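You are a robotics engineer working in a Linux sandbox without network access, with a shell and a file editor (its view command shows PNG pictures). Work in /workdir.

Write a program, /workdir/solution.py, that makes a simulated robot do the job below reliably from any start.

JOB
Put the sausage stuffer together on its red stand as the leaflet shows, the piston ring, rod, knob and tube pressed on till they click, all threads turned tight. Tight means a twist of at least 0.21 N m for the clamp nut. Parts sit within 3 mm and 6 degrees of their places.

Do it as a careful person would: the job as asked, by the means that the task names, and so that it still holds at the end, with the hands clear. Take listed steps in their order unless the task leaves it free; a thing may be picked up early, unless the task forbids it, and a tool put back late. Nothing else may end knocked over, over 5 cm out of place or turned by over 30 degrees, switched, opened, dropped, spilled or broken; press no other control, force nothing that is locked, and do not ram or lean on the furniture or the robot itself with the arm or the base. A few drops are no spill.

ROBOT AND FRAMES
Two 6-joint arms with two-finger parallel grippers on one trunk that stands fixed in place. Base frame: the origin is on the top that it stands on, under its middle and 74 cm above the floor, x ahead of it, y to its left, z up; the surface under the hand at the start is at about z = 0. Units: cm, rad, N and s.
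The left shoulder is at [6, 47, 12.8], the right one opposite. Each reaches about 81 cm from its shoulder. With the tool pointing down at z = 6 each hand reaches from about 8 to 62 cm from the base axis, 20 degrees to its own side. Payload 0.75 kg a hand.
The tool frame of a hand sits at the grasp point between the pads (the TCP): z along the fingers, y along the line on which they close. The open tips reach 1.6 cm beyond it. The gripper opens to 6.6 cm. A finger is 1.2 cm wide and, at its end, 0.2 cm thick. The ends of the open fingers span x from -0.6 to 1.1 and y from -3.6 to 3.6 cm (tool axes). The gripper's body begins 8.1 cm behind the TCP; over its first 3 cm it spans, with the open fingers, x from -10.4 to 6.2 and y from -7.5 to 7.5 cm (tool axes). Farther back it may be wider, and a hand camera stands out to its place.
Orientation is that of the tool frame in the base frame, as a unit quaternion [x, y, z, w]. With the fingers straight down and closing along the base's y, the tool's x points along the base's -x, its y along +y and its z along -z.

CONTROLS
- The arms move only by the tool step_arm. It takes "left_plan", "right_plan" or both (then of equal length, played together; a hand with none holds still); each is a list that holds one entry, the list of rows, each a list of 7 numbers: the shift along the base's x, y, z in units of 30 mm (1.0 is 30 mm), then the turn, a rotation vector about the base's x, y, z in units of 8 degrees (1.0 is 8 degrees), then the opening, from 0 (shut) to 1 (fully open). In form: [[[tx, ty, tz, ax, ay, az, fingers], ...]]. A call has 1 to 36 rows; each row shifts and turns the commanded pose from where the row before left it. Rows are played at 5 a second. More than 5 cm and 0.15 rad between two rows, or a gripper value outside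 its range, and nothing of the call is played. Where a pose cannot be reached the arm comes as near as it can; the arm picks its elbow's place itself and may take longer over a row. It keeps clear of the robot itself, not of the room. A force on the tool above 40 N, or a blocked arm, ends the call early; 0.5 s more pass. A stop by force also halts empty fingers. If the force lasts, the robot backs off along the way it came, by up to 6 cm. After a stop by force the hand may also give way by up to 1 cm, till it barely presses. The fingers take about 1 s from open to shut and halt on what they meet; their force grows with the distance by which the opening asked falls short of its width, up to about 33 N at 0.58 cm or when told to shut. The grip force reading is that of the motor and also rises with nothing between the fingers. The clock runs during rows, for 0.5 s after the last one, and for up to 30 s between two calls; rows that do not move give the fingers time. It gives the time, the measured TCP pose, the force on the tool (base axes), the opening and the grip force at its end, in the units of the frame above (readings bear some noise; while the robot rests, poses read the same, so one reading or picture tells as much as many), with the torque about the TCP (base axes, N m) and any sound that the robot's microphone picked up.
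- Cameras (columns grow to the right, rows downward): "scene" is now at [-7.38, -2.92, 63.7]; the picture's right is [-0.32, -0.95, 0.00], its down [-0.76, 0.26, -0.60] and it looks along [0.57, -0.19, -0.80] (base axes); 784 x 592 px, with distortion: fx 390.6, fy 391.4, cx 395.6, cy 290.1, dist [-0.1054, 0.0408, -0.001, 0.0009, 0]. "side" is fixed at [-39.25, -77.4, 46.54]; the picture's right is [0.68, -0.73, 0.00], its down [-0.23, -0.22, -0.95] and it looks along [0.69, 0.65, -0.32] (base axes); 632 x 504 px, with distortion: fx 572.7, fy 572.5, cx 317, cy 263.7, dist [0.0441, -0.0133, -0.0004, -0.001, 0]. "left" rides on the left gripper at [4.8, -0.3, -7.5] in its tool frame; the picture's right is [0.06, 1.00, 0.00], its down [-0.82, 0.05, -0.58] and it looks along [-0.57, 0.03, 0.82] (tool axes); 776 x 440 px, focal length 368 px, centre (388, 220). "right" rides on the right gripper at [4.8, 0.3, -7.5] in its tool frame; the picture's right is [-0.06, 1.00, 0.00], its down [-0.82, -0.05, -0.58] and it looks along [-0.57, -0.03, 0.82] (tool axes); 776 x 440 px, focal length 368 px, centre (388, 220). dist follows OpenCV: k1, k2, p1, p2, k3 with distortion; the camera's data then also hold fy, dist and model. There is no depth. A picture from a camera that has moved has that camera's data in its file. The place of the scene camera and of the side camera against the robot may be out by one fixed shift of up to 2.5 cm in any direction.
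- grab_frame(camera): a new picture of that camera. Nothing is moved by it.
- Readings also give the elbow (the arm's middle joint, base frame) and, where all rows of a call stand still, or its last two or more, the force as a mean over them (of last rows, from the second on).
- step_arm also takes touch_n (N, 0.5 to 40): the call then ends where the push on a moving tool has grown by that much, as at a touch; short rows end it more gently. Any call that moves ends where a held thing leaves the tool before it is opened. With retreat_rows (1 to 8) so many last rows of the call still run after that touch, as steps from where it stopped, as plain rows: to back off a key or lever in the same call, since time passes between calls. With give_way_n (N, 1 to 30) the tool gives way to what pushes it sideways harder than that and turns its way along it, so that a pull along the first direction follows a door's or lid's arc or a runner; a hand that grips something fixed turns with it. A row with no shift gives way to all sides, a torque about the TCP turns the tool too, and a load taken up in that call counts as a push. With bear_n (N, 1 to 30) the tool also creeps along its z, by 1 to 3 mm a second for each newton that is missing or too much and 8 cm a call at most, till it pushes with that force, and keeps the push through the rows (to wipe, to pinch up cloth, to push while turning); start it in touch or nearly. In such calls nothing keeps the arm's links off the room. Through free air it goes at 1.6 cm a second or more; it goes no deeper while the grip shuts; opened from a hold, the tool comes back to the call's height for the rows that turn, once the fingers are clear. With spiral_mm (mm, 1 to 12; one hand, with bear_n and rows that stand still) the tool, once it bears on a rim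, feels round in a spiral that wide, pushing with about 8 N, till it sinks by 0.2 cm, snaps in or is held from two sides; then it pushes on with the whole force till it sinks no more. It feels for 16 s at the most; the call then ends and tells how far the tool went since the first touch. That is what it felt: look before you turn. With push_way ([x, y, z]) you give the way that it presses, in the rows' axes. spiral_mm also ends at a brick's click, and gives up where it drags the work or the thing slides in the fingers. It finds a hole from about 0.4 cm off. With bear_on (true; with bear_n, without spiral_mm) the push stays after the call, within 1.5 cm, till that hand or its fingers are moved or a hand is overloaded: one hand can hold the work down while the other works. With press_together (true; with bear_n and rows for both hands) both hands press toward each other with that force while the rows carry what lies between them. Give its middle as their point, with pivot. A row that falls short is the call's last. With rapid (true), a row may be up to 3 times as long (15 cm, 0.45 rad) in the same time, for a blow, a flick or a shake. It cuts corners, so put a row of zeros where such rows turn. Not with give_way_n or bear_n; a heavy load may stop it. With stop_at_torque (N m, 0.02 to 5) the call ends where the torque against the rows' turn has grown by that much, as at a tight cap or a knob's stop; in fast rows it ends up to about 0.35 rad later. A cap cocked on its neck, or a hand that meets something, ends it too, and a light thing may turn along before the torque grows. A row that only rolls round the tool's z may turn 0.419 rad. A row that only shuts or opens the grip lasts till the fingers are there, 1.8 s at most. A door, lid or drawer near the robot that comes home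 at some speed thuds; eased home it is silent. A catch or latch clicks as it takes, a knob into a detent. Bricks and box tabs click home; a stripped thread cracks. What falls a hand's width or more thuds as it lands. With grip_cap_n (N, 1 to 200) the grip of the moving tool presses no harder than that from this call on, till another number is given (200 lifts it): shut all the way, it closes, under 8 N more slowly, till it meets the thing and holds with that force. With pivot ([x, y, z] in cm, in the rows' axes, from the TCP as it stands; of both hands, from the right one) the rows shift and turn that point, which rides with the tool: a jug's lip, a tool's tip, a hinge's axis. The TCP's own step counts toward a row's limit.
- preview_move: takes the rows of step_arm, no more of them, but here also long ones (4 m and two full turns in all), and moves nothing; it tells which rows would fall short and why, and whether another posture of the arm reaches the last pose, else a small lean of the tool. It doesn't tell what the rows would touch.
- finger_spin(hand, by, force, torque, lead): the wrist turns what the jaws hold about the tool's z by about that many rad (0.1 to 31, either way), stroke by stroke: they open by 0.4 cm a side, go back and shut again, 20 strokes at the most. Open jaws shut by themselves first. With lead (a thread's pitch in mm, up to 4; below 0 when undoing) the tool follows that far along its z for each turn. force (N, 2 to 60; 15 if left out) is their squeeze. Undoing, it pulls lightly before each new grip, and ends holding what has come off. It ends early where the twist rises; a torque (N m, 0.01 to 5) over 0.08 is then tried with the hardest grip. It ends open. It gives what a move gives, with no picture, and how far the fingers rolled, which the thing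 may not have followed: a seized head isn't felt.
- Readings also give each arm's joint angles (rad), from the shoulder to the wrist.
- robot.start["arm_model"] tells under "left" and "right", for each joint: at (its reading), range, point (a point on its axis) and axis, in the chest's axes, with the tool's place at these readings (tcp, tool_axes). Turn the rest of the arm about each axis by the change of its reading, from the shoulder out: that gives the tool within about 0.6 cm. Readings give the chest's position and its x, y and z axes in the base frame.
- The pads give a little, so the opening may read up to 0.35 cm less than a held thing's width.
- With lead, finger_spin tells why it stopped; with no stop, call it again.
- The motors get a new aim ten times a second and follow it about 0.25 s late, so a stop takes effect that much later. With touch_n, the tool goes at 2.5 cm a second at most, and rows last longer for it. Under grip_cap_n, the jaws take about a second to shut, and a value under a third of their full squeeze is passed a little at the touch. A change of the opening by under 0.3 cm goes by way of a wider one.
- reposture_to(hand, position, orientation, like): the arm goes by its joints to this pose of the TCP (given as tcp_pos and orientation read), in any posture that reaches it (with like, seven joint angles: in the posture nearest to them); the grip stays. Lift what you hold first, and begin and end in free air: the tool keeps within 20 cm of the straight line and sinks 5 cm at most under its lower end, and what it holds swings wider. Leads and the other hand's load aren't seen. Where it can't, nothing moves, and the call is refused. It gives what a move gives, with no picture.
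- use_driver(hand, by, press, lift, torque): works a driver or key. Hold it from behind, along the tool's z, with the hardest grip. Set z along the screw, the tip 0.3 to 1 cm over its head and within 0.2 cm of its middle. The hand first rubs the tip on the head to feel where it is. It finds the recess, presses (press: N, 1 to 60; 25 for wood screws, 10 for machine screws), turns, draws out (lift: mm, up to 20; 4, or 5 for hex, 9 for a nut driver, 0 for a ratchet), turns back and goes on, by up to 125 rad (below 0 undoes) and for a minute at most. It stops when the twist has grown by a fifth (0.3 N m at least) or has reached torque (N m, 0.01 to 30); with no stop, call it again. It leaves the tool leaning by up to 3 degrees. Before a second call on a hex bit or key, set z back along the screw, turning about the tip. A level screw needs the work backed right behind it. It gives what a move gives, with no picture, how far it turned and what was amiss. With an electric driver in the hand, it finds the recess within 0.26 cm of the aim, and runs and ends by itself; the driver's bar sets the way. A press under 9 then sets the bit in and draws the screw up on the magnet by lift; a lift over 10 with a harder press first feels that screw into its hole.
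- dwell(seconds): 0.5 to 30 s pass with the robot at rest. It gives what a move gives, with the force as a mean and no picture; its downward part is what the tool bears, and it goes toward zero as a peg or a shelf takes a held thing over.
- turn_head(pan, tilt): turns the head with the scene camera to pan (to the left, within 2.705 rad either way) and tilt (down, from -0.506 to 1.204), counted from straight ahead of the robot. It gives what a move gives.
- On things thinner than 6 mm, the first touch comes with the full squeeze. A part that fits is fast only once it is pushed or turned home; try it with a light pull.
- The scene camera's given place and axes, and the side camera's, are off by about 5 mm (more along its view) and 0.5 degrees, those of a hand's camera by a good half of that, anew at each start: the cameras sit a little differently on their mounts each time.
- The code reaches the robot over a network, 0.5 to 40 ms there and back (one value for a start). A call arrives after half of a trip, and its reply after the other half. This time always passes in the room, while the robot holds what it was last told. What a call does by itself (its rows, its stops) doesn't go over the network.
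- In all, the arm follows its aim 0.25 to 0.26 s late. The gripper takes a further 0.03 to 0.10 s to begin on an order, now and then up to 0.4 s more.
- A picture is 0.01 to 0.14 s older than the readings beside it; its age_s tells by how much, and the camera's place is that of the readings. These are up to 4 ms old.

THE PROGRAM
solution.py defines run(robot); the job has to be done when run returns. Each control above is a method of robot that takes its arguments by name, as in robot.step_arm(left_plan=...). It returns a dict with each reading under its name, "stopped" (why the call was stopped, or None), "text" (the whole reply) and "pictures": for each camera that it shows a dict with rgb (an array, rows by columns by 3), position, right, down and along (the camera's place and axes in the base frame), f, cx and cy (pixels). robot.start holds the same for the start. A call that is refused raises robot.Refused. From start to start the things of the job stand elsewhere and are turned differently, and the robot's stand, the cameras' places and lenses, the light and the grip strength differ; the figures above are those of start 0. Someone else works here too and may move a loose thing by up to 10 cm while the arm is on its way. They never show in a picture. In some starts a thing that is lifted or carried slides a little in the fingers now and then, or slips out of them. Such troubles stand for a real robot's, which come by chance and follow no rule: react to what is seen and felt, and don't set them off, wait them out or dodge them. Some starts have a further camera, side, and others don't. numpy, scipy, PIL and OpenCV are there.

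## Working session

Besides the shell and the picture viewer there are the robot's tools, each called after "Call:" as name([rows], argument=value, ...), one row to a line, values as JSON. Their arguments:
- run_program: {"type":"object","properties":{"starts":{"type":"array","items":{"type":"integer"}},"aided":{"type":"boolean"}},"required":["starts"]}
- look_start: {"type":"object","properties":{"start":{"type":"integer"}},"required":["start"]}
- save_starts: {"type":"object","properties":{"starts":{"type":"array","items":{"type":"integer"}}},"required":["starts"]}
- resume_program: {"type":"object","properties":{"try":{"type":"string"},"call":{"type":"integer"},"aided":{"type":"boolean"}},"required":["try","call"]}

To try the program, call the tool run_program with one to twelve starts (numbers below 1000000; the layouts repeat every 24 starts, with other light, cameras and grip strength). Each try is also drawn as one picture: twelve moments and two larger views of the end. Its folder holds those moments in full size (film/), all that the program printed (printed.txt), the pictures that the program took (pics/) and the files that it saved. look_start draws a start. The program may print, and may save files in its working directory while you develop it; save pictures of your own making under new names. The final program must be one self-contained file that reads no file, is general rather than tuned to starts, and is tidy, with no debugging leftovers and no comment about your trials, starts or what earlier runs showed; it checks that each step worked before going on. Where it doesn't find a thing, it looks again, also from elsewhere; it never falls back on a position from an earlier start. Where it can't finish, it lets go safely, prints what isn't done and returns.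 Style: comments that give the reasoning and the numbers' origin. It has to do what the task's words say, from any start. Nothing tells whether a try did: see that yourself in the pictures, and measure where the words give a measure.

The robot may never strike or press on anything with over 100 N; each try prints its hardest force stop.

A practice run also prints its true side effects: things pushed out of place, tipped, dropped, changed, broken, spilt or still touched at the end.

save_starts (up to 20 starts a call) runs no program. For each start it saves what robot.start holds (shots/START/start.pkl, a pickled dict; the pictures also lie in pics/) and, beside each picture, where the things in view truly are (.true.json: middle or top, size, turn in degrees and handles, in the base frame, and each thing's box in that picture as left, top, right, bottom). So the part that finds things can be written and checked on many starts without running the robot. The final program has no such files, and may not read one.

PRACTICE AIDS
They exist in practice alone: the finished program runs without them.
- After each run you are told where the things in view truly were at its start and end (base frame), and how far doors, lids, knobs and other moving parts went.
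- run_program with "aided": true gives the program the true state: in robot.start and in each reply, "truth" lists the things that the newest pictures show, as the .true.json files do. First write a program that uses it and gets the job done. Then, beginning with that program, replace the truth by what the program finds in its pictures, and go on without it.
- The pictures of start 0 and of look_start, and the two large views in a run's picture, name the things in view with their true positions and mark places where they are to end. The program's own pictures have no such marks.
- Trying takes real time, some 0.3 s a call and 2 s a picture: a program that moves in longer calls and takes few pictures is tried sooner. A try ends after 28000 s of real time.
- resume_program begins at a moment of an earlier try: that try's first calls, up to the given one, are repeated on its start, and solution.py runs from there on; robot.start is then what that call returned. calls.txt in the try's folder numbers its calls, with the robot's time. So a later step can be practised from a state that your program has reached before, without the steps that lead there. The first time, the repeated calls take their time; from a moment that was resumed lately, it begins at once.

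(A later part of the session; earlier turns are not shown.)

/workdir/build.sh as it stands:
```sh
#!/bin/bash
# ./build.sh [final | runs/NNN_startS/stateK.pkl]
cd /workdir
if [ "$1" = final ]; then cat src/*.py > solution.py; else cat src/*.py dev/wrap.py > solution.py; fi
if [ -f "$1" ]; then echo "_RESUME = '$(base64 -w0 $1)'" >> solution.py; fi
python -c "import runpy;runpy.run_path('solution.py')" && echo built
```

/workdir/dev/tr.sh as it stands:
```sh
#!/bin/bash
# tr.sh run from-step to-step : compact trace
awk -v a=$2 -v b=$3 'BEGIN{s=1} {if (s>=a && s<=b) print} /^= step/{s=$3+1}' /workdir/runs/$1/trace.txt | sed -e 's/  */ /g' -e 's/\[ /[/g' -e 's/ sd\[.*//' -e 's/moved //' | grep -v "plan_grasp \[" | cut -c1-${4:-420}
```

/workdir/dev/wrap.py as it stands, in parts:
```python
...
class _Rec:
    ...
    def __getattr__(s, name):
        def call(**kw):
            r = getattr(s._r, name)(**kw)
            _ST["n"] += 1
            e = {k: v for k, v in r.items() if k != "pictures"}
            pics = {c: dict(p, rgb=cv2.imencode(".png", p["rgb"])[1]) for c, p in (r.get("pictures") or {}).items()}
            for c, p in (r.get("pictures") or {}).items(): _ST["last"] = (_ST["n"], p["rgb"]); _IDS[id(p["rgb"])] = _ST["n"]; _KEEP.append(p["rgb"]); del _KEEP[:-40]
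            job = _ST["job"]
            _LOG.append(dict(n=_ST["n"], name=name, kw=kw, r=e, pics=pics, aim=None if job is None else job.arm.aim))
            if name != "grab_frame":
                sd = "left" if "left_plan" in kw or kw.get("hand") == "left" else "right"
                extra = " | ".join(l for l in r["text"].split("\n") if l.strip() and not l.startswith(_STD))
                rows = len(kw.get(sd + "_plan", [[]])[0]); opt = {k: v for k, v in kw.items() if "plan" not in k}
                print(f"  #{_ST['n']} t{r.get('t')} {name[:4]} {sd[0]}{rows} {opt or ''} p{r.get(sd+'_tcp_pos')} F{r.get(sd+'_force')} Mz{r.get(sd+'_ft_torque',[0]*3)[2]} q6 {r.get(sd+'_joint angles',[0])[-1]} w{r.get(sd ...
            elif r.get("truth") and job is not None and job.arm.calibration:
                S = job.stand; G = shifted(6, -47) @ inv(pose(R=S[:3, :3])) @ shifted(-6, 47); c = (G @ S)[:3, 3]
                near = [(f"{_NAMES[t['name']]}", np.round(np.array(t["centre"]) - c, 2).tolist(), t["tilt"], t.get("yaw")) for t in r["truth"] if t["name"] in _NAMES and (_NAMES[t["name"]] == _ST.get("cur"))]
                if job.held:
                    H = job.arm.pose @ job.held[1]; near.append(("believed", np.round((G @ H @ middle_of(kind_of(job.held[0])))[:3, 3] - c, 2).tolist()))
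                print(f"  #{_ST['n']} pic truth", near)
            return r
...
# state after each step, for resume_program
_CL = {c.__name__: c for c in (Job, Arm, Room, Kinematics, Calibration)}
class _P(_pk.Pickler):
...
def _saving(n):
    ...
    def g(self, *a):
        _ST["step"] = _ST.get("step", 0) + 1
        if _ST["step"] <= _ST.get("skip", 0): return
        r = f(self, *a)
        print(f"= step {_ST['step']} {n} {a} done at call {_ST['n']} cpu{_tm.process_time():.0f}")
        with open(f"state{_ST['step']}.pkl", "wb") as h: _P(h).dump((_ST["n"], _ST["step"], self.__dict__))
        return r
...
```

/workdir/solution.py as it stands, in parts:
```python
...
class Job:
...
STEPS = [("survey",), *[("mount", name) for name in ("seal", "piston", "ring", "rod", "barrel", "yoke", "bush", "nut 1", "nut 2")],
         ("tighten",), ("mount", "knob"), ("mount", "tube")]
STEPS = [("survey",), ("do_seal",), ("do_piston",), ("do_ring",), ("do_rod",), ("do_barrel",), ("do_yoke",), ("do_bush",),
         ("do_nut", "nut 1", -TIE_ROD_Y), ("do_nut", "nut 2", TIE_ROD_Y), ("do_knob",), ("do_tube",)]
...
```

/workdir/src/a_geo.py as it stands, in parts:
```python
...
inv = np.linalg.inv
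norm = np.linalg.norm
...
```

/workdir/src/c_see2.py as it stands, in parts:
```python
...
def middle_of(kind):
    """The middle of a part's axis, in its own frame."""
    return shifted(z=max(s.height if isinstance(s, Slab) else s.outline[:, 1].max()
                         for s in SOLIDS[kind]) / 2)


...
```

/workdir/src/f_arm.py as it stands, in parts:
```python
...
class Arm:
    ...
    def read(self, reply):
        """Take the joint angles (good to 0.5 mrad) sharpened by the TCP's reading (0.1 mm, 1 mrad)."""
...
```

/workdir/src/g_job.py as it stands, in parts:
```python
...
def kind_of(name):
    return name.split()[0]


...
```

Call:
run_program(starts=[0,1,2,3,4,5,7,9], aided=true)

```text
start 0: the program crashed; ended at 0 s after 0 calls; force stops 0; side effects: none; picture: runs/018_start0/film.png
truly, at the start (base frame, cm): base seal middle [31.4, -47.0, 2.0], turned 89.0 degrees; stuffer barrel middle [42.1, -4.0, 6.3], turned -154.0 degrees; piston middle [14.8, -3.5, 1.7], turned 92.0 degrees; yoke bar middle [20.2, -33.0, 0.6], turned -20.0 degrees; guide bush middle [20.3, -24.4, 1.0], turned 6.0 degrees; piston ring middle [40.7, -47.3, 2.1], turned 89.0 degrees; push rod middle [48.2, -47.5, 8.3], turned 89.0 degrees; clamp nut middle [30.0, -8.6, 0.8], turned -50.0 degrees; clamp nut middle [36.0, 5.9, 0.8], turned 88.0 degrees; palm knob middle [26.8, -16.4, 1.7], turned 33.0 degrees; stuffing tube middle [43.2, -35.6, 1.2], turned -60.0 degrees; walnut base middle [32.4, 41.7, 5.7], turned -90.0 degrees; candle middle [29.9, 67.0, 4.4], turned 90.0 degrees; candle middle [36.9, 67.0, 4.4], turned 90.0 degrees; candle cup middle [45.4, 34.2, 1.6], turned 90.0 degrees; candle middle [43.9, 67.0, 4.4], turned 90.0 degrees
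truly, at the end (base frame, cm): base seal middle [31.4, -47.0, 2.0], turned 89.0 degrees; stuffer barrel middle [42.1, -4.0, 6.3], turned -154.0 degrees; piston middle [14.8, -3.5, 1.7], turned 92.0 degrees; yoke bar middle [20.2, -33.0, 0.6], turned -20.0 degrees; guide bush middle [20.3, -24.4, 1.0], turned 6.0 degrees; piston ring middle [40.7, -47.3, 2.1], turned 89.0 degrees; push rod middle [48.2, -47.5, 8.3], turned 89.0 degrees; clamp nut middle [30.0, -8.6, 0.8], turned -50.0 degrees; clamp nut middle [36.0, 5.9, 0.8], turned 88.0 degrees; palm knob middle [26.8, -16.4, 1.7], turned 33.0 degrees; stuffing tube middle [43.2, -35.6, 1.2], turned -60.0 degrees; walnut base middle [32.4, 41.7, 5.7], turned -90.0 degrees; candle middle [29.9, 67.0, 4.4], turned 90.0 degrees; candle middle [36.9, 67.0, 4.4], turned 90.0 degrees; candle cup middle [45.4, 34.2, 1.6], turned 90.0 degrees; candle middle [43.9, 67.0, 4.4], turned 90.0 degrees
Traceback (most recent call last):
  File "solution.py", line 1546, in <module>
    for _n in {s[0] for s in STEPS}: _saving(_n)
                                     ~~~~~~~^^^^
  File "solution.py", line 1537, in _saving
    f = getattr(Job, n)
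AttributeError: type object 'Job' has no attribute 'do_bush'. Did you mean: 'fit_bush'?

start 1: the program crashed; ended at 0 s after 0 calls; force stops 0; side effects: none; picture: runs/018_start1/film.png
truly, at the start (base frame, cm): base seal middle [25.3, -38.9, 2.0], turned 80.0 degrees; stuffer barrel middle [26.0, 7.0, 6.3], turned 93.0 degrees; piston middle [37.9, -1.6, 1.7], turned 129.0 degrees; yoke bar middle [16.8, -29.6, 0.6], turned -175.0 degrees; guide bush middle [21.3, -3.0, 1.0], turned 137.0 degrees; piston ring middle [34.4, -40.5, 2.1], turned 80.0 degrees; push rod middle [41.8, -41.7, 8.3], turned 80.0 degrees; clamp nut middle [42.5, -13.4, 0.8], turned -70.0 degrees; clamp nut middle [19.1, -21.3, 0.8], turned 147.0 degrees; palm knob middle [9.1, -10.3, 1.7], turned 99.0 degrees; stuffing tube middle [40.4, -28.2, 1.2], turned -58.0 degrees; walnut base middle [27.4, 46.7, 5.7], turned -90.0 degrees; candle cup middle [40.4, 39.2, 1.6], turned 90.0 degrees; leaflet middle [57.3, 46.7, 13.3], turned -90.0 degrees; parts rest middle [33.0, -40.2, 1.9], turned -10.0 degrees; candle middle [31.9, 72.0, 4.4], turned 90.0 degrees
truly, at the end (base frame, cm): base seal middle [25.3, -38.9, 2.0], turned 80.0 degrees; stuffer barrel middle [26.0, 7.0, 6.3], turned 93.0 degrees; piston middle [37.9, -1.6, 1.7], turned 129.0 degrees; yoke bar middle [16.8, -29.6, 0.6], turned -175.0 degrees; guide bush middle [21.3, -3.0, 1.0], turned 137.0 degrees; piston ring middle [34.4, -40.5, 2.1], turned 80.0 degrees; push rod middle [41.8, -41.7, 8.3], turned 80.0 degrees; clamp nut middle [42.5, -13.4, 0.8], turned -70.0 degrees; clamp nut middle [19.1, -21.3, 0.8], turned 147.0 degrees; palm knob middle [9.1, -10.3, 1.7], turned 99.0 degrees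; stuffing tube middle [40.4, -28.2, 1.2], turned -58.0 degrees; walnut base middle [27.4, 46.7, 5.7], turned -90.0 degrees; candle cup middle [40.4, 39.2, 1.6], turned 90.0 degrees; leaflet middle [57.3, 46.7, 13.3], turned -90.0 degrees; parts rest middle [33.0, -40.2, 1.9], turned -10.0 degrees; candle middle [31.9, 72.0, 4.4], turned 90.0 degrees
Traceback (most recent call last):
  File "solution.py", line 1546, in <module>
    for _n in {s[0] for s in STEPS}: _saving(_n)
                                     ~~~~~~~^^^^
  File "solution.py", line 1537, in _saving
    f = getattr(Job, n)
AttributeError: type object 'Job' has no attribute 'do_nut'

start 2: the program crashed; ended at 0 s after 0 calls; force stops 0; side effects: none; picture: runs/018_start2/film.png
truly, at the start (base frame, cm): base seal middle [29.7, -47.0, 2.0], turned 101.0 degrees; stuffer barrel middle [33.5, -5.9, 6.3], turned -142.0 degrees; piston middle [14.6, -13.9, 1.7], turned -32.0 degrees; yoke bar middle [13.1, -31.0, 0.6], turned 174.0 degrees; guide bush middle [20.8, 6.0, 1.0], turned -68.0 degrees; piston ring middle [38.8, -45.3, 2.1], turned 101.0 degrees; push rod middle [46.2, -43.9, 8.3], turned 101.0 degrees; clamp nut middle [30.7, 5.8, 0.8], turned 114.0 degrees; clamp nut middle [45.5, -9.8, 0.8], turned 123.0 degrees; palm knob middle [46.8, -22.5, 1.7], turned 12.0 degrees; stuffing tube middle [44.7, -31.9, 1.2], turned -65.0 degrees; walnut base middle [32.4, 41.7, 5.7], turned -90.0 degrees; parts rest middle [37.4, -45.5, 1.9], turned 11.0 degrees; candle middle [29.9, 67.0, 4.4], turned 90.0 degrees; candle middle [36.9, 67.0, 4.4], turned 90.0 degrees; candle cup middle [45.4, 34.2, 1.6], turned 90.0 degrees
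truly, at the end (base frame, cm): base seal middle [29.7, -47.0, 2.0], turned 101.0 degrees; stuffer barrel middle [33.5, -5.9, 6.3], turned -142.0 degrees; piston middle [14.6, -13.9, 1.7], turned -32.0 degrees; yoke bar middle [13.1, -31.0, 0.6], turned 174.0 degrees; guide bush middle [20.8, 6.0, 1.0], turned -68.0 degrees; piston ring middle [38.8, -45.3, 2.1], turned 101.0 degrees; push rod middle [46.2, -43.9, 8.3], turned 101.0 degrees; clamp nut middle [30.7, 5.8, 0.8], turned 114.0 degrees; clamp nut middle [45.5, -9.8, 0.8], turned 123.0 degrees; palm knob middle [46.8, -22.5, 1.7], turned 12.0 degrees; stuffing tube middle [44.7, -31.9, 1.2], turned -65.0 degrees; walnut base middle [32.4, 41.7, 5.7], turned -90.0 degrees; parts rest middle [37.4, -45.5, 1.9], turned 11.0 degrees; candle middle [29.9, 67.0, 4.4], turned 90.0 degrees; candle middle [36.9, 67.0, 4.4], turned 90.0 degrees; candle cup middle [45.4, 34.2, 1.6], turned 90.0 degrees
Traceback (most recent call last):
  File "solution.py", line 1546, in <module>
    for _n in {s[0] for s in STEPS}: _saving(_n)
                                     ~~~~~~~^^^^
  File "solution.py", line 1537, in _saving
    f = getattr(Job, n)
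AttributeError: type object 'Job' has no attribute 'do_ring'. Did you mean: 'fit_ring'?

start 3: the program crashed; ended at 0 s after 0 calls; force stops 0; side effects: none; picture: runs/018_start3/film.png
truly, at the start (base frame, cm): base seal middle [21.7, -44.4, 2.0], turned 69.0 degrees; stuffer barrel middle [16.4, -0.4, 6.3], turned 85.0 degrees; piston middle [25.4, 5.0, 1.7], turned 17.0 degrees; yoke bar middle [22.5, -13.0, 0.6], turned 24.0 degrees; guide bush middle [46.5, -21.6, 1.0], turned 8.0 degrees; piston ring middle [30.4, -47.7, 2.1], turned 69.0 degrees; push rod middle [37.4, -50.3, 8.3], turned 69.0 degrees; clamp nut middle [35.1, -5.3, 0.8], turned 51.0 degrees; clamp nut middle [37.8, 1.7, 0.8], turned 122.0 degrees; palm knob middle [19.5, -25.8, 1.7], turned 14.0 degrees; stuffing tube middle [39.6, -33.4, 1.2], turned -98.0 degrees; walnut base middle [32.4, 41.7, 5.7], turned -90.0 degrees; parts rest middle [29.0, -47.1, 1.9], turned -21.0 degrees; leaflet middle [62.3, 41.7, 13.3], turned -90.0 degrees; candle cup middle [45.4, 34.2, 1.6], turned 90.0 degrees; candle middle [36.9, 67.0, 4.4], turned 90.0 degrees
truly, at the end (base frame, cm): base seal middle [21.7, -44.4, 2.0], turned 69.0 degrees; stuffer barrel middle [16.4, -0.4, 6.3], turned 85.0 degrees; piston middle [25.4, 5.0, 1.7], turned 17.0 degrees; yoke bar middle [22.5, -13.0, 0.6], turned 24.0 degrees; guide bush middle [46.5, -21.6, 1.0], turned 8.0 degrees; piston ring middle [30.4, -47.7, 2.1], turned 69.0 degrees; push rod middle [37.4, -50.3, 8.3], turned 69.0 degrees; clamp nut middle [35.1, -5.3, 0.8], turned 51.0 degrees; clamp nut middle [37.8, 1.7, 0.8], turned 122.0 degrees; palm knob middle [19.5, -25.8, 1.7], turned 14.0 degrees; stuffing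 tube middle [39.6, -33.4, 1.2], turned -98.0 degrees; walnut base middle [32.4, 41.7, 5.7], turned -90.0 degrees; parts rest middle [29.0, -47.1, 1.9], turned -21.0 degrees; leaflet middle [62.3, 41.7, 13.3], turned -90.0 degrees; candle cup middle [45.4, 34.2, 1.6], turned 90.0 degrees; candle middle [36.9, 67.0, 4.4], turned 90.0 degrees
Traceback (most recent call last):
  File "solution.py", line 1546, in <module>
    for _n in {s[0] for s in STEPS}: _saving(_n)
                                     ~~~~~~~^^^^
  File "solution.py", line 1537, in _saving
    f = getattr(Job, n)
AttributeError: type object 'Job' has no attribute 'do_nut'

start 4: the program crashed; ended at 0 s after 0 calls; force stops 0; side effects: none; picture: runs/018_start4/film.png
truly, at the start (base frame, cm): base seal middle [25.7, -48.0, 2.0], turned 95.0 degrees; stuffer barrel middle [47.1, -3.8, 6.3], turned -58.0 degrees; piston middle [23.5, -15.3, 1.7], turned 135.0 degrees; yoke bar middle [34.2, -3.8, 0.6], turned -179.0 degrees; guide bush middle [31.0, 5.5, 1.0], turned 179.0 degrees; piston ring middle [34.9, -47.2, 2.1], turned 95.0 degrees; push rod middle [42.4, -46.6, 8.3], turned 95.0 degrees; clamp nut middle [22.1, -5.5, 0.8], turned -170.0 degrees; clamp nut middle [45.2, 5.2, 0.8], turned -2.0 degrees; palm knob middle [24.1, -29.2, 1.7], turned -109.0 degrees; stuffing tube middle [36.7, -36.4, 1.2], turned -84.0 degrees; walnut base middle [32.4, 41.7, 5.7], turned -90.0 degrees; parts rest middle [33.4, -47.3, 1.9], turned 5.0 degrees; leaflet middle [62.3, 41.7, 13.3], turned -90.0 degrees; candle cup middle [45.4, 34.2, 1.6], turned 90.0 degrees; candle middle [36.9, 67.0, 4.4], turned 90.0 degrees
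truly, at the end (base frame, cm): base seal middle [25.7, -48.0, 2.0], turned 95.0 degrees; stuffer barrel middle [47.1, -3.8, 6.3], turned -58.0 degrees; piston middle [23.5, -15.3, 1.7], turned 135.0 degrees; yoke bar middle [34.2, -3.8, 0.6], turned -179.0 degrees; guide bush middle [31.0, 5.5, 1.0], turned 179.0 degrees; piston ring middle [34.9, -47.2, 2.1], turned 95.0 degrees; push rod middle [42.4, -46.6, 8.3], turned 95.0 degrees; clamp nut middle [22.1, -5.5, 0.8], turned -170.0 degrees; clamp nut middle [45.2, 5.2, 0.8], turned -2.0 degrees; palm knob middle [24.1, -29.2, 1.7], turned -109.0 degrees; stuffing tube middle [36.7, -36.4, 1.2], turned -84.0 degrees; walnut base middle [32.4, 41.7, 5.7], turned -90.0 degrees; parts rest middle [33.4, -47.3, 1.9], turned 5.0 degrees; leaflet middle [62.3, 41.7, 13.3], turned -90.0 degrees; candle cup middle [45.4, 34.2, 1.6], turned 90.0 degrees; candle middle [36.9, 67.0, 4.4], turned 90.0 degrees
Traceback (most recent call last):
  File "solution.py", line 1546, in <module>
    for _n in {s[0] for s in STEPS}: _saving(_n)
                                     ~~~~~~~^^^^
  File "solution.py", line 1537, in _saving
    f = getattr(Job, n)
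AttributeError: type object 'Job' has no attribute 'do_seal'. Did you mean: 'fit_seal'?

start 5: the program crashed; ended at 0 s after 0 calls; force stops 0; side effects: none; picture: runs/018_start5/film.png
truly, at the start (base frame, cm): base seal middle [20.5, -39.8, 2.0], turned 73.0 degrees; stuffer barrel middle [38.4, 4.1, 6.3], turned 70.0 degrees; piston middle [15.3, -7.2, 1.7], turned -50.0 degrees; yoke bar middle [15.4, -18.9, 0.6], turned 176.0 degrees; guide bush middle [27.6, -4.8, 1.0], turned -76.0 degrees; piston ring middle [29.4, -42.5, 2.1], turned 73.0 degrees; push rod middle [36.6, -44.8, 8.3], turned 73.0 degrees; clamp nut middle [37.4, -5.8, 0.8], turned 47.0 degrees; clamp nut middle [16.5, 0.5, 0.8], turned -117.0 degrees; palm knob middle [20.9, -26.7, 1.7], turned 124.0 degrees; stuffing tube middle [31.6, -28.4, 1.2], turned -88.0 degrees; leaflet middle [57.3, 46.7, 13.3], turned -90.0 degrees; candle cup middle [40.4, 39.2, 1.6], turned 90.0 degrees; parts rest middle [28.0, -42.1, 1.9], turned -17.0 degrees; walnut base middle [27.4, 46.7, 5.7], turned -90.0 degrees; candle middle [38.9, 72.0, 4.4], turned 90.0 degrees
truly, at the end (base frame, cm): base seal middle [20.5, -39.8, 2.0], turned 73.0 degrees; stuffer barrel middle [38.4, 4.1, 6.3], turned 70.0 degrees; piston middle [15.3, -7.2, 1.7], turned -50.0 degrees; yoke bar middle [15.4, -18.9, 0.6], turned 176.0 degrees; guide bush middle [27.6, -4.8, 1.0], turned -76.0 degrees; piston ring middle [29.4, -42.5, 2.1], turned 73.0 degrees; push rod middle [36.6, -44.8, 8.3], turned 73.0 degrees; clamp nut middle [37.4, -5.8, 0.8], turned 47.0 degrees; clamp nut middle [16.5, 0.5, 0.8], turned -117.0 degrees; palm knob middle [20.9, -26.7, 1.7], turned 124.0 degrees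; stuffing tube middle [31.6, -28.4, 1.2], turned -88.0 degrees; leaflet middle [57.3, 46.7, 13.3], turned -90.0 degrees; candle cup middle [40.4, 39.2, 1.6], turned 90.0 degrees; parts rest middle [28.0, -42.1, 1.9], turned -17.0 degrees; walnut base middle [27.4, 46.7, 5.7], turned -90.0 degrees; candle middle [38.9, 72.0, 4.4], turned 90.0 degrees
Traceback (most recent call last):
  File "solution.py", line 1546, in <module>
    for _n in {s[0] for s in STEPS}: _saving(_n)
                                     ~~~~~~~^^^^
  File "solution.py", line 1537, in _saving
    f = getattr(Job, n)
AttributeError: type object 'Job' has no attribute 'do_nut'

start 7: the program crashed; ended at 0 s after 0 calls; force stops 0; side effects: none; picture: runs/018_start7/film.png
truly, at the start (base frame, cm): base seal middle [23.6, -38.9, 2.0], turned 92.0 degrees; stuffer barrel middle [41.4, 6.4, 6.3], turned -36.0 degrees; piston middle [31.2, 4.5, 1.7], turned -89.0 degrees; yoke bar middle [9.7, -21.1, 0.6], turned -31.0 degrees; guide bush middle [39.5, -3.9, 1.0], turned -174.0 degrees; piston ring middle [32.8, -38.6, 2.1], turned 92.0 degrees; push rod middle [40.3, -38.4, 8.3], turned 92.0 degrees; clamp nut middle [26.8, -3.6, 0.8], turned 71.0 degrees; clamp nut middle [21.2, -23.9, 0.8], turned 142.0 degrees; palm knob middle [40.8, -18.5, 1.7], turned -135.0 degrees; stuffing tube middle [37.9, -27.9, 1.2], turned -63.0 degrees; walnut base middle [27.4, 46.7, 5.7], turned -90.0 degrees; parts rest middle [31.3, -38.6, 1.9], turned 2.0 degrees; candle cup middle [40.4, 39.2, 1.6], turned 90.0 degrees; leaflet middle [57.3, 46.7, 13.3], turned -90.0 degrees; candle middle [31.9, 72.0, 4.4], turned 90.0 degrees
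truly, at the end (base frame, cm): base seal middle [23.6, -38.9, 2.0], turned 92.0 degrees; stuffer barrel middle [41.4, 6.4, 6.3], turned -36.0 degrees; piston middle [31.2, 4.5, 1.7], turned -89.0 degrees; yoke bar middle [9.7, -21.1, 0.6], turned -31.0 degrees; guide bush middle [39.5, -3.9, 1.0], turned -174.0 degrees; piston ring middle [32.8, -38.6, 2.1], turned 92.0 degrees; push rod middle [40.3, -38.4, 8.3], turned 92.0 degrees; clamp nut middle [26.8, -3.6, 0.8], turned 71.0 degrees; clamp nut middle [21.2, -23.9, 0.8], turned 142.0 degrees; palm knob middle [40.8, -18.5, 1.7], turned -135.0 degrees; stuffing tube middle [37.9, -27.9, 1.2], turned -63.0 degrees; walnut base middle [27.4, 46.7, 5.7], turned -90.0 degrees; parts rest middle [31.3, -38.6, 1.9], turned 2.0 degrees; candle cup middle [40.4, 39.2, 1.6], turned 90.0 degrees; leaflet middle [57.3, 46.7, 13.3], turned -90.0 degrees; candle middle [31.9, 72.0, 4.4], turned 90.0 degrees
Traceback (most recent call last):
  File "solution.py", line 1546, in <module>
    for _n in {s[0] for s in STEPS}: _saving(_n)
                                     ~~~~~~~^^^^
  File "solution.py", line 1537, in _saving
    f = getattr(Job, n)
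AttributeError: type object 'Job' has no attribute 'do_nut'

start 9: the program crashed; ended at 0 s after 0 calls; force stops 0; side effects: none; picture: runs/018_start9/film.png
truly, at the start (base frame, cm): base seal middle [10.2, -33.5, 2.0], turned 88.0 degrees; stuffer barrel middle [30.0, 2.9, 6.3], turned -96.0 degrees; piston middle [20.4, -1.5, 1.7], turned 177.0 degrees; yoke bar middle [12.5, -21.6, 0.6], turned 168.0 degrees; guide bush middle [39.1, -5.0, 1.0], turned 68.0 degrees; piston ring middle [19.5, -33.9, 2.1], turned 88.0 degrees; push rod middle [27.0, -34.2, 8.3], turned 88.0 degrees; clamp nut middle [12.4, -8.3, 0.8], turned 118.0 degrees; clamp nut middle [12.7, -14.2, 0.8], turned -51.0 degrees; palm knob middle [23.9, -11.4, 1.7], turned 71.0 degrees; stuffing tube middle [36.8, -27.6, 1.2], turned -53.0 degrees; walnut base middle [27.4, 46.7, 5.7], turned -90.0 degrees; candle cup middle [40.4, 39.2, 1.6], turned 90.0 degrees; leaflet middle [57.3, 46.7, 13.3], turned -90.0 degrees; parts rest middle [18.0, -33.8, 1.9], turned -2.0 degrees; candle middle [31.9, 72.0, 4.4], turned 90.0 degrees
truly, at the end (base frame, cm): base seal middle [10.2, -33.5, 2.0], turned 88.0 degrees; stuffer barrel middle [30.0, 2.9, 6.3], turned -96.0 degrees; piston middle [20.4, -1.5, 1.7], turned 177.0 degrees; yoke bar middle [12.5, -21.6, 0.6], turned 168.0 degrees; guide bush middle [39.1, -5.0, 1.0], turned 68.0 degrees; piston ring middle [19.5, -33.9, 2.1], turned 88.0 degrees; push rod middle [27.0, -34.2, 8.3], turned 88.0 degrees; clamp nut middle [12.4, -8.3, 0.8], turned 118.0 degrees; clamp nut middle [12.7, -14.2, 0.8], turned -51.0 degrees; palm knob middle [23.9, -11.4, 1.7], turned 71.0 degrees; stuffing tube middle [36.8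, -27.6, 1.2], turned -53.0 degrees; walnut base middle [27.4, 46.7, 5.7], turned -90.0 degrees; candle cup middle [40.4, 39.2, 1.6], turned 90.0 degrees; leaflet middle [57.3, 46.7, 13.3], turned -90.0 degrees; parts rest middle [18.0, -33.8, 1.9], turned -2.0 degrees; candle middle [31.9, 72.0, 4.4], turned 90.0 degrees
Traceback (most recent call last):
  File "solution.py", line 1546, in <module>
    for _n in {s[0] for s in STEPS}: _saving(_n)
                                     ~~~~~~~^^^^
  File "solution.py", line 1537, in _saving
    f = getattr(Job, n)
AttributeError: type object 'Job' has no attribute 'do_yoke'. Did you mean: 'fit_yoke'?
```

```bash
cd /workdir; cat > src/h_run.py <<'EOF'


def run(robot):
    job = Job(robot)
    for name, *args in STEPS:
        getattr(job, name)(*args)
EOF
rm -rf runs/018_*; ./build.sh; python -m pyflakes solution.py 2>&1 | head -3
```

```text
built
python3.13: No module named pyflakes
```

Call:
run_program(starts=[0,3,9], aided=true)

```text
start 0: the program ran to its end; ended at 67 s after 42 calls; force stops 0; side effects: none; picture: runs/019_start0/film.png
truly, at the start (base frame, cm): base seal middle [31.4, -47.0, 2.0], turned 89.0 degrees; stuffer barrel middle [42.1, -4.0, 6.3], turned -154.0 degrees; piston middle [14.8, -3.5, 1.7], turned 92.0 degrees; yoke bar middle [20.2, -33.0, 0.6], turned -20.0 degrees; guide bush middle [20.3, -24.4, 1.0], turned 6.0 degrees; piston ring middle [40.7, -47.3, 2.1], turned 89.0 degrees; push rod middle [48.2, -47.5, 8.3], turned 89.0 degrees; clamp nut middle [30.0, -8.6, 0.8], turned -50.0 degrees; clamp nut middle [36.0, 5.9, 0.8], turned 88.0 degrees; palm knob middle [26.8, -16.4, 1.7], turned 33.0 degrees; stuffing tube middle [43.2, -35.6,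 1.2], turned -60.0 degrees; walnut base middle [32.4, 41.7, 5.7], turned -90.0 degrees; candle middle [29.9, 67.0, 4.4], turned 90.0 degrees; candle middle [36.9, 67.0, 4.4], turned 90.0 degrees; candle cup middle [45.4, 34.2, 1.6], turned 90.0 degrees; candle middle [43.9, 67.0, 4.4], turned 90.0 degrees
truly, at the end (base frame, cm): base seal middle [35.8, -20.8, 4.9], turned 148.0 degrees; stuffer barrel middle [42.1, -4.0, 6.3], turned -154.0 degrees; piston middle [14.8, -3.5, 1.7], turned 92.0 degrees; yoke bar middle [20.2, -33.0, 0.6], turned -20.0 degrees; guide bush middle [20.3, -24.4, 1.0], turned 6.0 degrees; piston ring middle [40.7, -47.3, 2.1], turned 89.0 degrees; push rod middle [48.2, -47.5, 8.3], turned 89.0 degrees; clamp nut middle [30.0, -8.6, 0.8], turned -50.0 degrees; clamp nut middle [36.0, 5.9, 0.8], turned 88.0 degrees; palm knob middle [26.8, -16.4, 1.7], turned 33.0 degrees; stuffing tube middle [43.2, -35.6, 1.2], turned -60.0 degrees; leaflet middle [61.1, -18.5, 13.3], turned -88.0 degrees; parts rest middle [39.2, -47.2, 1.9], turned -1.0 degrees; walnut base middle [32.4, 41.7, 5.7], turned -90.0 degrees; antler sleeve middle [39.4, 11.5, 1.7], turned -170.0 degrees; antler sleeve middle [32.4, 11.5, 1.7], turned 140.0 degrees
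Traceback (most recent call last):
_pickle.PicklingError: Can't pickle <class '<run_path>.Picture'>: import of module '<run_path>' failed

start 3: the program ran to its end; ended at 59 s after 36 calls; force stops 0; side effects: none; picture: runs/019_start3/film.png
truly, at the start (base frame, cm): base seal middle [21.7, -44.4, 2.0], turned 69.0 degrees; stuffer barrel middle [16.4, -0.4, 6.3], turned 85.0 degrees; piston middle [25.4, 5.0, 1.7], turned 17.0 degrees; yoke bar middle [22.5, -13.0, 0.6], turned 24.0 degrees; guide bush middle [46.5, -21.6, 1.0], turned 8.0 degrees; piston ring middle [30.4, -47.7, 2.1], turned 69.0 degrees; push rod middle [37.4, -50.3, 8.3], turned 69.0 degrees; clamp nut middle [35.1, -5.3, 0.8], turned 51.0 degrees; clamp nut middle [37.8, 1.7, 0.8], turned 122.0 degrees; palm knob middle [19.5, -25.8, 1.7], turned 14.0 degrees; stuffing tube middle [39.6, -33.4, 1.2], turned -98.0 degrees; walnut base middle [32.4, 41.7, 5.7], turned -90.0 degrees; parts rest middle [29.0, -47.1, 1.9], turned -21.0 degrees; leaflet middle [62.3, 41.7, 13.3], turned -90.0 degrees; candle cup middle [45.4, 34.2, 1.6], turned 90.0 degrees; candle middle [36.9, 67.0, 4.4], turned 90.0 degrees
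truly, at the end (base frame, cm): base seal middle [35.9, -20.9, 4.9], turned 112.0 degrees; stuffer barrel middle [16.4, -0.4, 6.3], turned 85.0 degrees; piston middle [25.4, 5.0, 1.7], turned 17.0 degrees; yoke bar middle [22.5, -13.0, 0.6], turned 24.0 degrees; guide bush middle [46.5, -21.6, 1.0], turned 8.0 degrees; piston ring middle [30.4, -47.7, 2.1], turned 69.0 degrees; push rod middle [37.4, -50.3, 8.3], turned 69.0 degrees; clamp nut middle [35.1, -5.3, 0.8], turned 51.0 degrees; clamp nut middle [37.8, 1.7, 0.8], turned 122.0 degrees; palm knob middle [19.5, -25.8, 1.7], turned 14.0 degrees; stuffing tube middle [39.6, -33.4, 1.2], turned -98.0 degrees; leaflet middle [62.3, -20.8, 13.3], turned -90.0 degrees; parts rest middle [29.0, -47.1, 1.9], turned -21.0 degrees; walnut base middle [32.4, 41.7, 5.7], turned -90.0 degrees; leaflet middle [62.3, 41.7, 13.3], turned -90.0 degrees; candle cup middle [45.4, 34.2, 1.6], turned 90.0 degrees
Traceback (most recent call last):
_pickle.PicklingError: Can't pickle <class '<run_path>.Picture'>: import of module '<run_path>' failed

start 9: the program ran to its end; ended at 56 s after 35 calls; force stops 0; side effects: none; picture: runs/019_start9/film.png
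truly, at the start (base frame, cm): base seal middle [10.2, -33.5, 2.0], turned 88.0 degrees; stuffer barrel middle [30.0, 2.9, 6.3], turned -96.0 degrees; piston middle [20.4, -1.5, 1.7], turned 177.0 degrees; yoke bar middle [12.5, -21.6, 0.6], turned 168.0 degrees; guide bush middle [39.1, -5.0, 1.0], turned 68.0 degrees; piston ring middle [19.5, -33.9, 2.1], turned 88.0 degrees; push rod middle [27.0, -34.2, 8.3], turned 88.0 degrees; clamp nut middle [12.4, -8.3, 0.8], turned 118.0 degrees; clamp nut middle [12.7, -14.2, 0.8], turned -51.0 degrees; palm knob middle [23.9, -11.4, 1.7], turned 71.0 degrees; stuffing tube middle [36.8, -27.6, 1.2], turned -53.0 degrees; walnut base middle [27.4, 46.7, 5.7], turned -90.0 degrees; candle cup middle [40.4, 39.2, 1.6], turned 90.0 degrees; leaflet middle [57.3, 46.7, 13.3], turned -90.0 degrees; parts rest middle [18.0, -33.8, 1.9], turned -2.0 degrees; candle middle [31.9, 72.0, 4.4], turned 90.0 degrees
truly, at the end (base frame, cm): base seal middle [30.9, -15.8, 4.9], turned 71.0 degrees; stuffer barrel middle [30.0, 2.9, 6.3], turned -96.0 degrees; piston middle [20.4, -1.5, 1.7], turned 177.0 degrees; yoke bar middle [12.5, -21.6, 0.6], turned 168.0 degrees; guide bush middle [39.1, -5.0, 1.0], turned 68.0 degrees; piston ring middle [19.5, -33.9, 2.1], turned 88.0 degrees; push rod middle [27.0, -34.2, 8.3], turned 88.0 degrees; clamp nut middle [12.4, -8.3, 0.8], turned 118.0 degrees; clamp nut middle [12.7, -14.2, 0.8], turned -51.0 degrees; palm knob middle [23.9, -11.4, 1.7], turned 71.0 degrees; stuffing tube middle [36.8, -27.6, 1.2], turned -53.0 degrees; leaflet middle [55.4, -14.8, 13.3], turned -88.0 degrees; parts rest middle [18.0, -33.8, 1.9], turned -2.0 degrees; walnut base middle [27.4, 46.7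, 5.7], turned -90.0 degrees; candle cup middle [40.4, 39.2, 1.6], turned 90.0 degrees; antler sleeve middle [34.4, 16.5, 1.7], turned -170.0 degrees
Traceback (most recent call last):
_pickle.PicklingError: Can't pickle <class '<run_path>.Picture'>: import of module '<run_path>' failed
```

```bash
cd /workdir; python - <<'EOF'
s=open('dev/wrap.py').read()
s=s.replace('''_ST["step"], self.__dict__))''','''_ST["step"], dict(self.__dict__, views=[])))''').replace("(Job, Arm, Room, Kinematics, Calibration)","(Job, Arm, Room, Kinematics, Calibration, Picture)")
open('dev/wrap.py','w').write(s)
EOF
./build.sh; dev/tr.sh 019_start3 2 2 230 | head -34
```

```text
built
> pick ['seal'] cpu11
< plan_grasp (15, 0)
 #21 t39.0 step r15 p[21.8, -44.02, 6.21] F[0.3, 1.8, 6.2] Mz0.06 q6 -0.054 w6.61 g0.0 
 #22 pic truth [('seal', [-13.79, -23.42, 2.0], 0, 69.0)]
 fit confirm seal share 0.84 mm[0.51 0.91 1.12] deg[0.12 -0.49 0. ] at[-14.2 -23.57 1.71] axis[-0.5 -0.07]
 #23 t40.0 step r2 p[21.79, -44.03, 4.34] F[-2.2, -1.4, 6.9] Mz-0.01 q6 -0.045 w6.61 g0.1 
 #24 t41.3 step r4 p[21.75, -43.92, 4.4] F[-0.4, -1.7, 7.9] Mz0.03 q6 -0.042 w6.61 g0.1 
 #25 t42.6 step r4 p[21.96, -43.98, 4.36] F[-1.2, -1.5, 7.3] Mz0.04 q6 -0.051 w6.61 g0.0 
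 settled 2 [-0.65 -0.18 -0.3 ]
 #26 t43.5 step r2 p[21.92, -44.0, 3.42] F[-0.5, 2.0, 6.3] Mz0.03 q6 -0.058 w6.61 g0.0 
 #27 t45.0 step r2 p[21.94, -44.05, 3.41] F[-2.8, -1.1, -0.5] Mz-0.02 q6 -0.061 w5.74 g33.1 
 #28 t46.3 step r4 p[22.02, -43.92, 5.92] F[2.6, -0.3, -8.6] Mz-0.01 q6 -0.047 w5.74 g33.0 
> bring [4.5, 6.6] cpu12
 #29 pic truth [('seal', [-13.59, -23.32, 4.5], 1, 69.0), ('believed', [-14.09, -23.52, 4.48])]
 fit firm seal share 0.71 mm[0.35 0.32 -0.36] deg[0.87 -1.66 -0.03] at[-14.06 -23.49 4.19] axis[-2.27 -0.78]
 fit loose seal share 0.72 mm[0.38 0.32 -0.44] deg[0.97 -1.93 -0.05] at[-14.05 -23.49 4.18] axis[-2.54 -0.87]
 fit loose seal share 0.72 mm[0.38 0.32 -0.44] deg[0.94 -1.93 -0.06] at[-14.05 -23.49 4.18] axis[-2.54 -0.85]
 #30 t54.0 step r31 p[35.81, -20.13, 10.89] F[0.7, 2.0, 4.4] Mz0.09 q6 -0.267 w5.74 g32.6 
 #31 pic truth [('seal', [0.41, 0.38, 9.4], 2, 114.0), ('believed', [0.0, 0.1, 9.35])]
 fit firm seal share 0.71 mm[-0.03 0.42 -0.25] deg[1.48 -0.19 -0.05] at[0. 0.1 9.11] axis[0.38 0.18]
 fit loose seal share 0.74 mm[-0.09 -0.09 0.31] deg[-0.87 0.84 -0.01] at[-0. 0.1 9.13] axis[0.85 0.74]
 fit loose seal share 0.72 mm[-0.09 -0.09 0.31] deg[-0.87 0.85 -0. ] at[-0. 0.1 9.13] axis[0.87 0.74]
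 fit sight_stand stand share 0.92 mm[-0.14 -0.66 0.12] deg[0.02 0.05 -0.06] at[-0.01 -0.07 0.01] axis[0.05 -0.02]
 #32 t55.1 step r2 p[35.81, -20.36, 8.66] F[1.1, 0.8, 4.4] Mz-0.02 q6 -0.267 w5.74 g33.4 
 settled 0 [-0.04 0.43 -0.69]
 #33 t56.0 step r2 p[35.83, -20.42, 8.11] F[1.1, 0.2, 5.4] Mz0.01 q6 -0.267 w5.74 g32.8 
 height [-0.07 -0.07 1.72]
> let_go [6.6] cpu13
 #34 t57.2 step r2 p[35.98, -20.52, 8.08] F[3.7, 1.6, -1.4] Mz0.02 q6 -0.267 w6.58 g0.2 
 #35 t58.7 step r5 p[35.97, -20.39, 12.11] F[0.4, 1.3, -7.4] Mz-0.01 q6 -0.274 w6.61 g0.0 
 #36 pic truth [('seal', [0.41, 0.08, 4.9], 0, 112.0)]
> check ['seal'] cpu13
 fit sight_stand stand share 0.91 mm[-0.24 -0.68 0.42] deg[-0.12 0.08 -0.02] at[-0.02 -0.07 0.04] axis[0.08 0.12]
 fit check seal share 0.81 mm[-0. -0.56 -0.42] deg[0.09 -0.2 0. ] at[-0.02 -0.11 4.6 ] axis[-0.12 0.02]
```

```bash
cd /workdir; python - <<'EOF'
s=open('dev/wrap.py').read()
a=s.index("                S = job.stand; G ="); b=s.index("                near = [")
s=s[:a]+'''                S = job.stand; c = min((np.array([35.92, -20.75, 0]), np.array([30.92, -15.75, 0])), key=lambda c: norm(c - S[:3, 3]))
'''+s[b:]
s=s.replace("np.round((G @ H @ middle_of(kind_of(job.held[0])))[:3, 3] - c, 2).tolist()","np.round((inv(S) @ H @ middle_of(kind_of(job.held[0])))[:3, 3], 2).tolist()")
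open('dev/wrap.py','w').write(s)
EOF
./build.sh; rm -rf runs/019_*
```

```text
built
```

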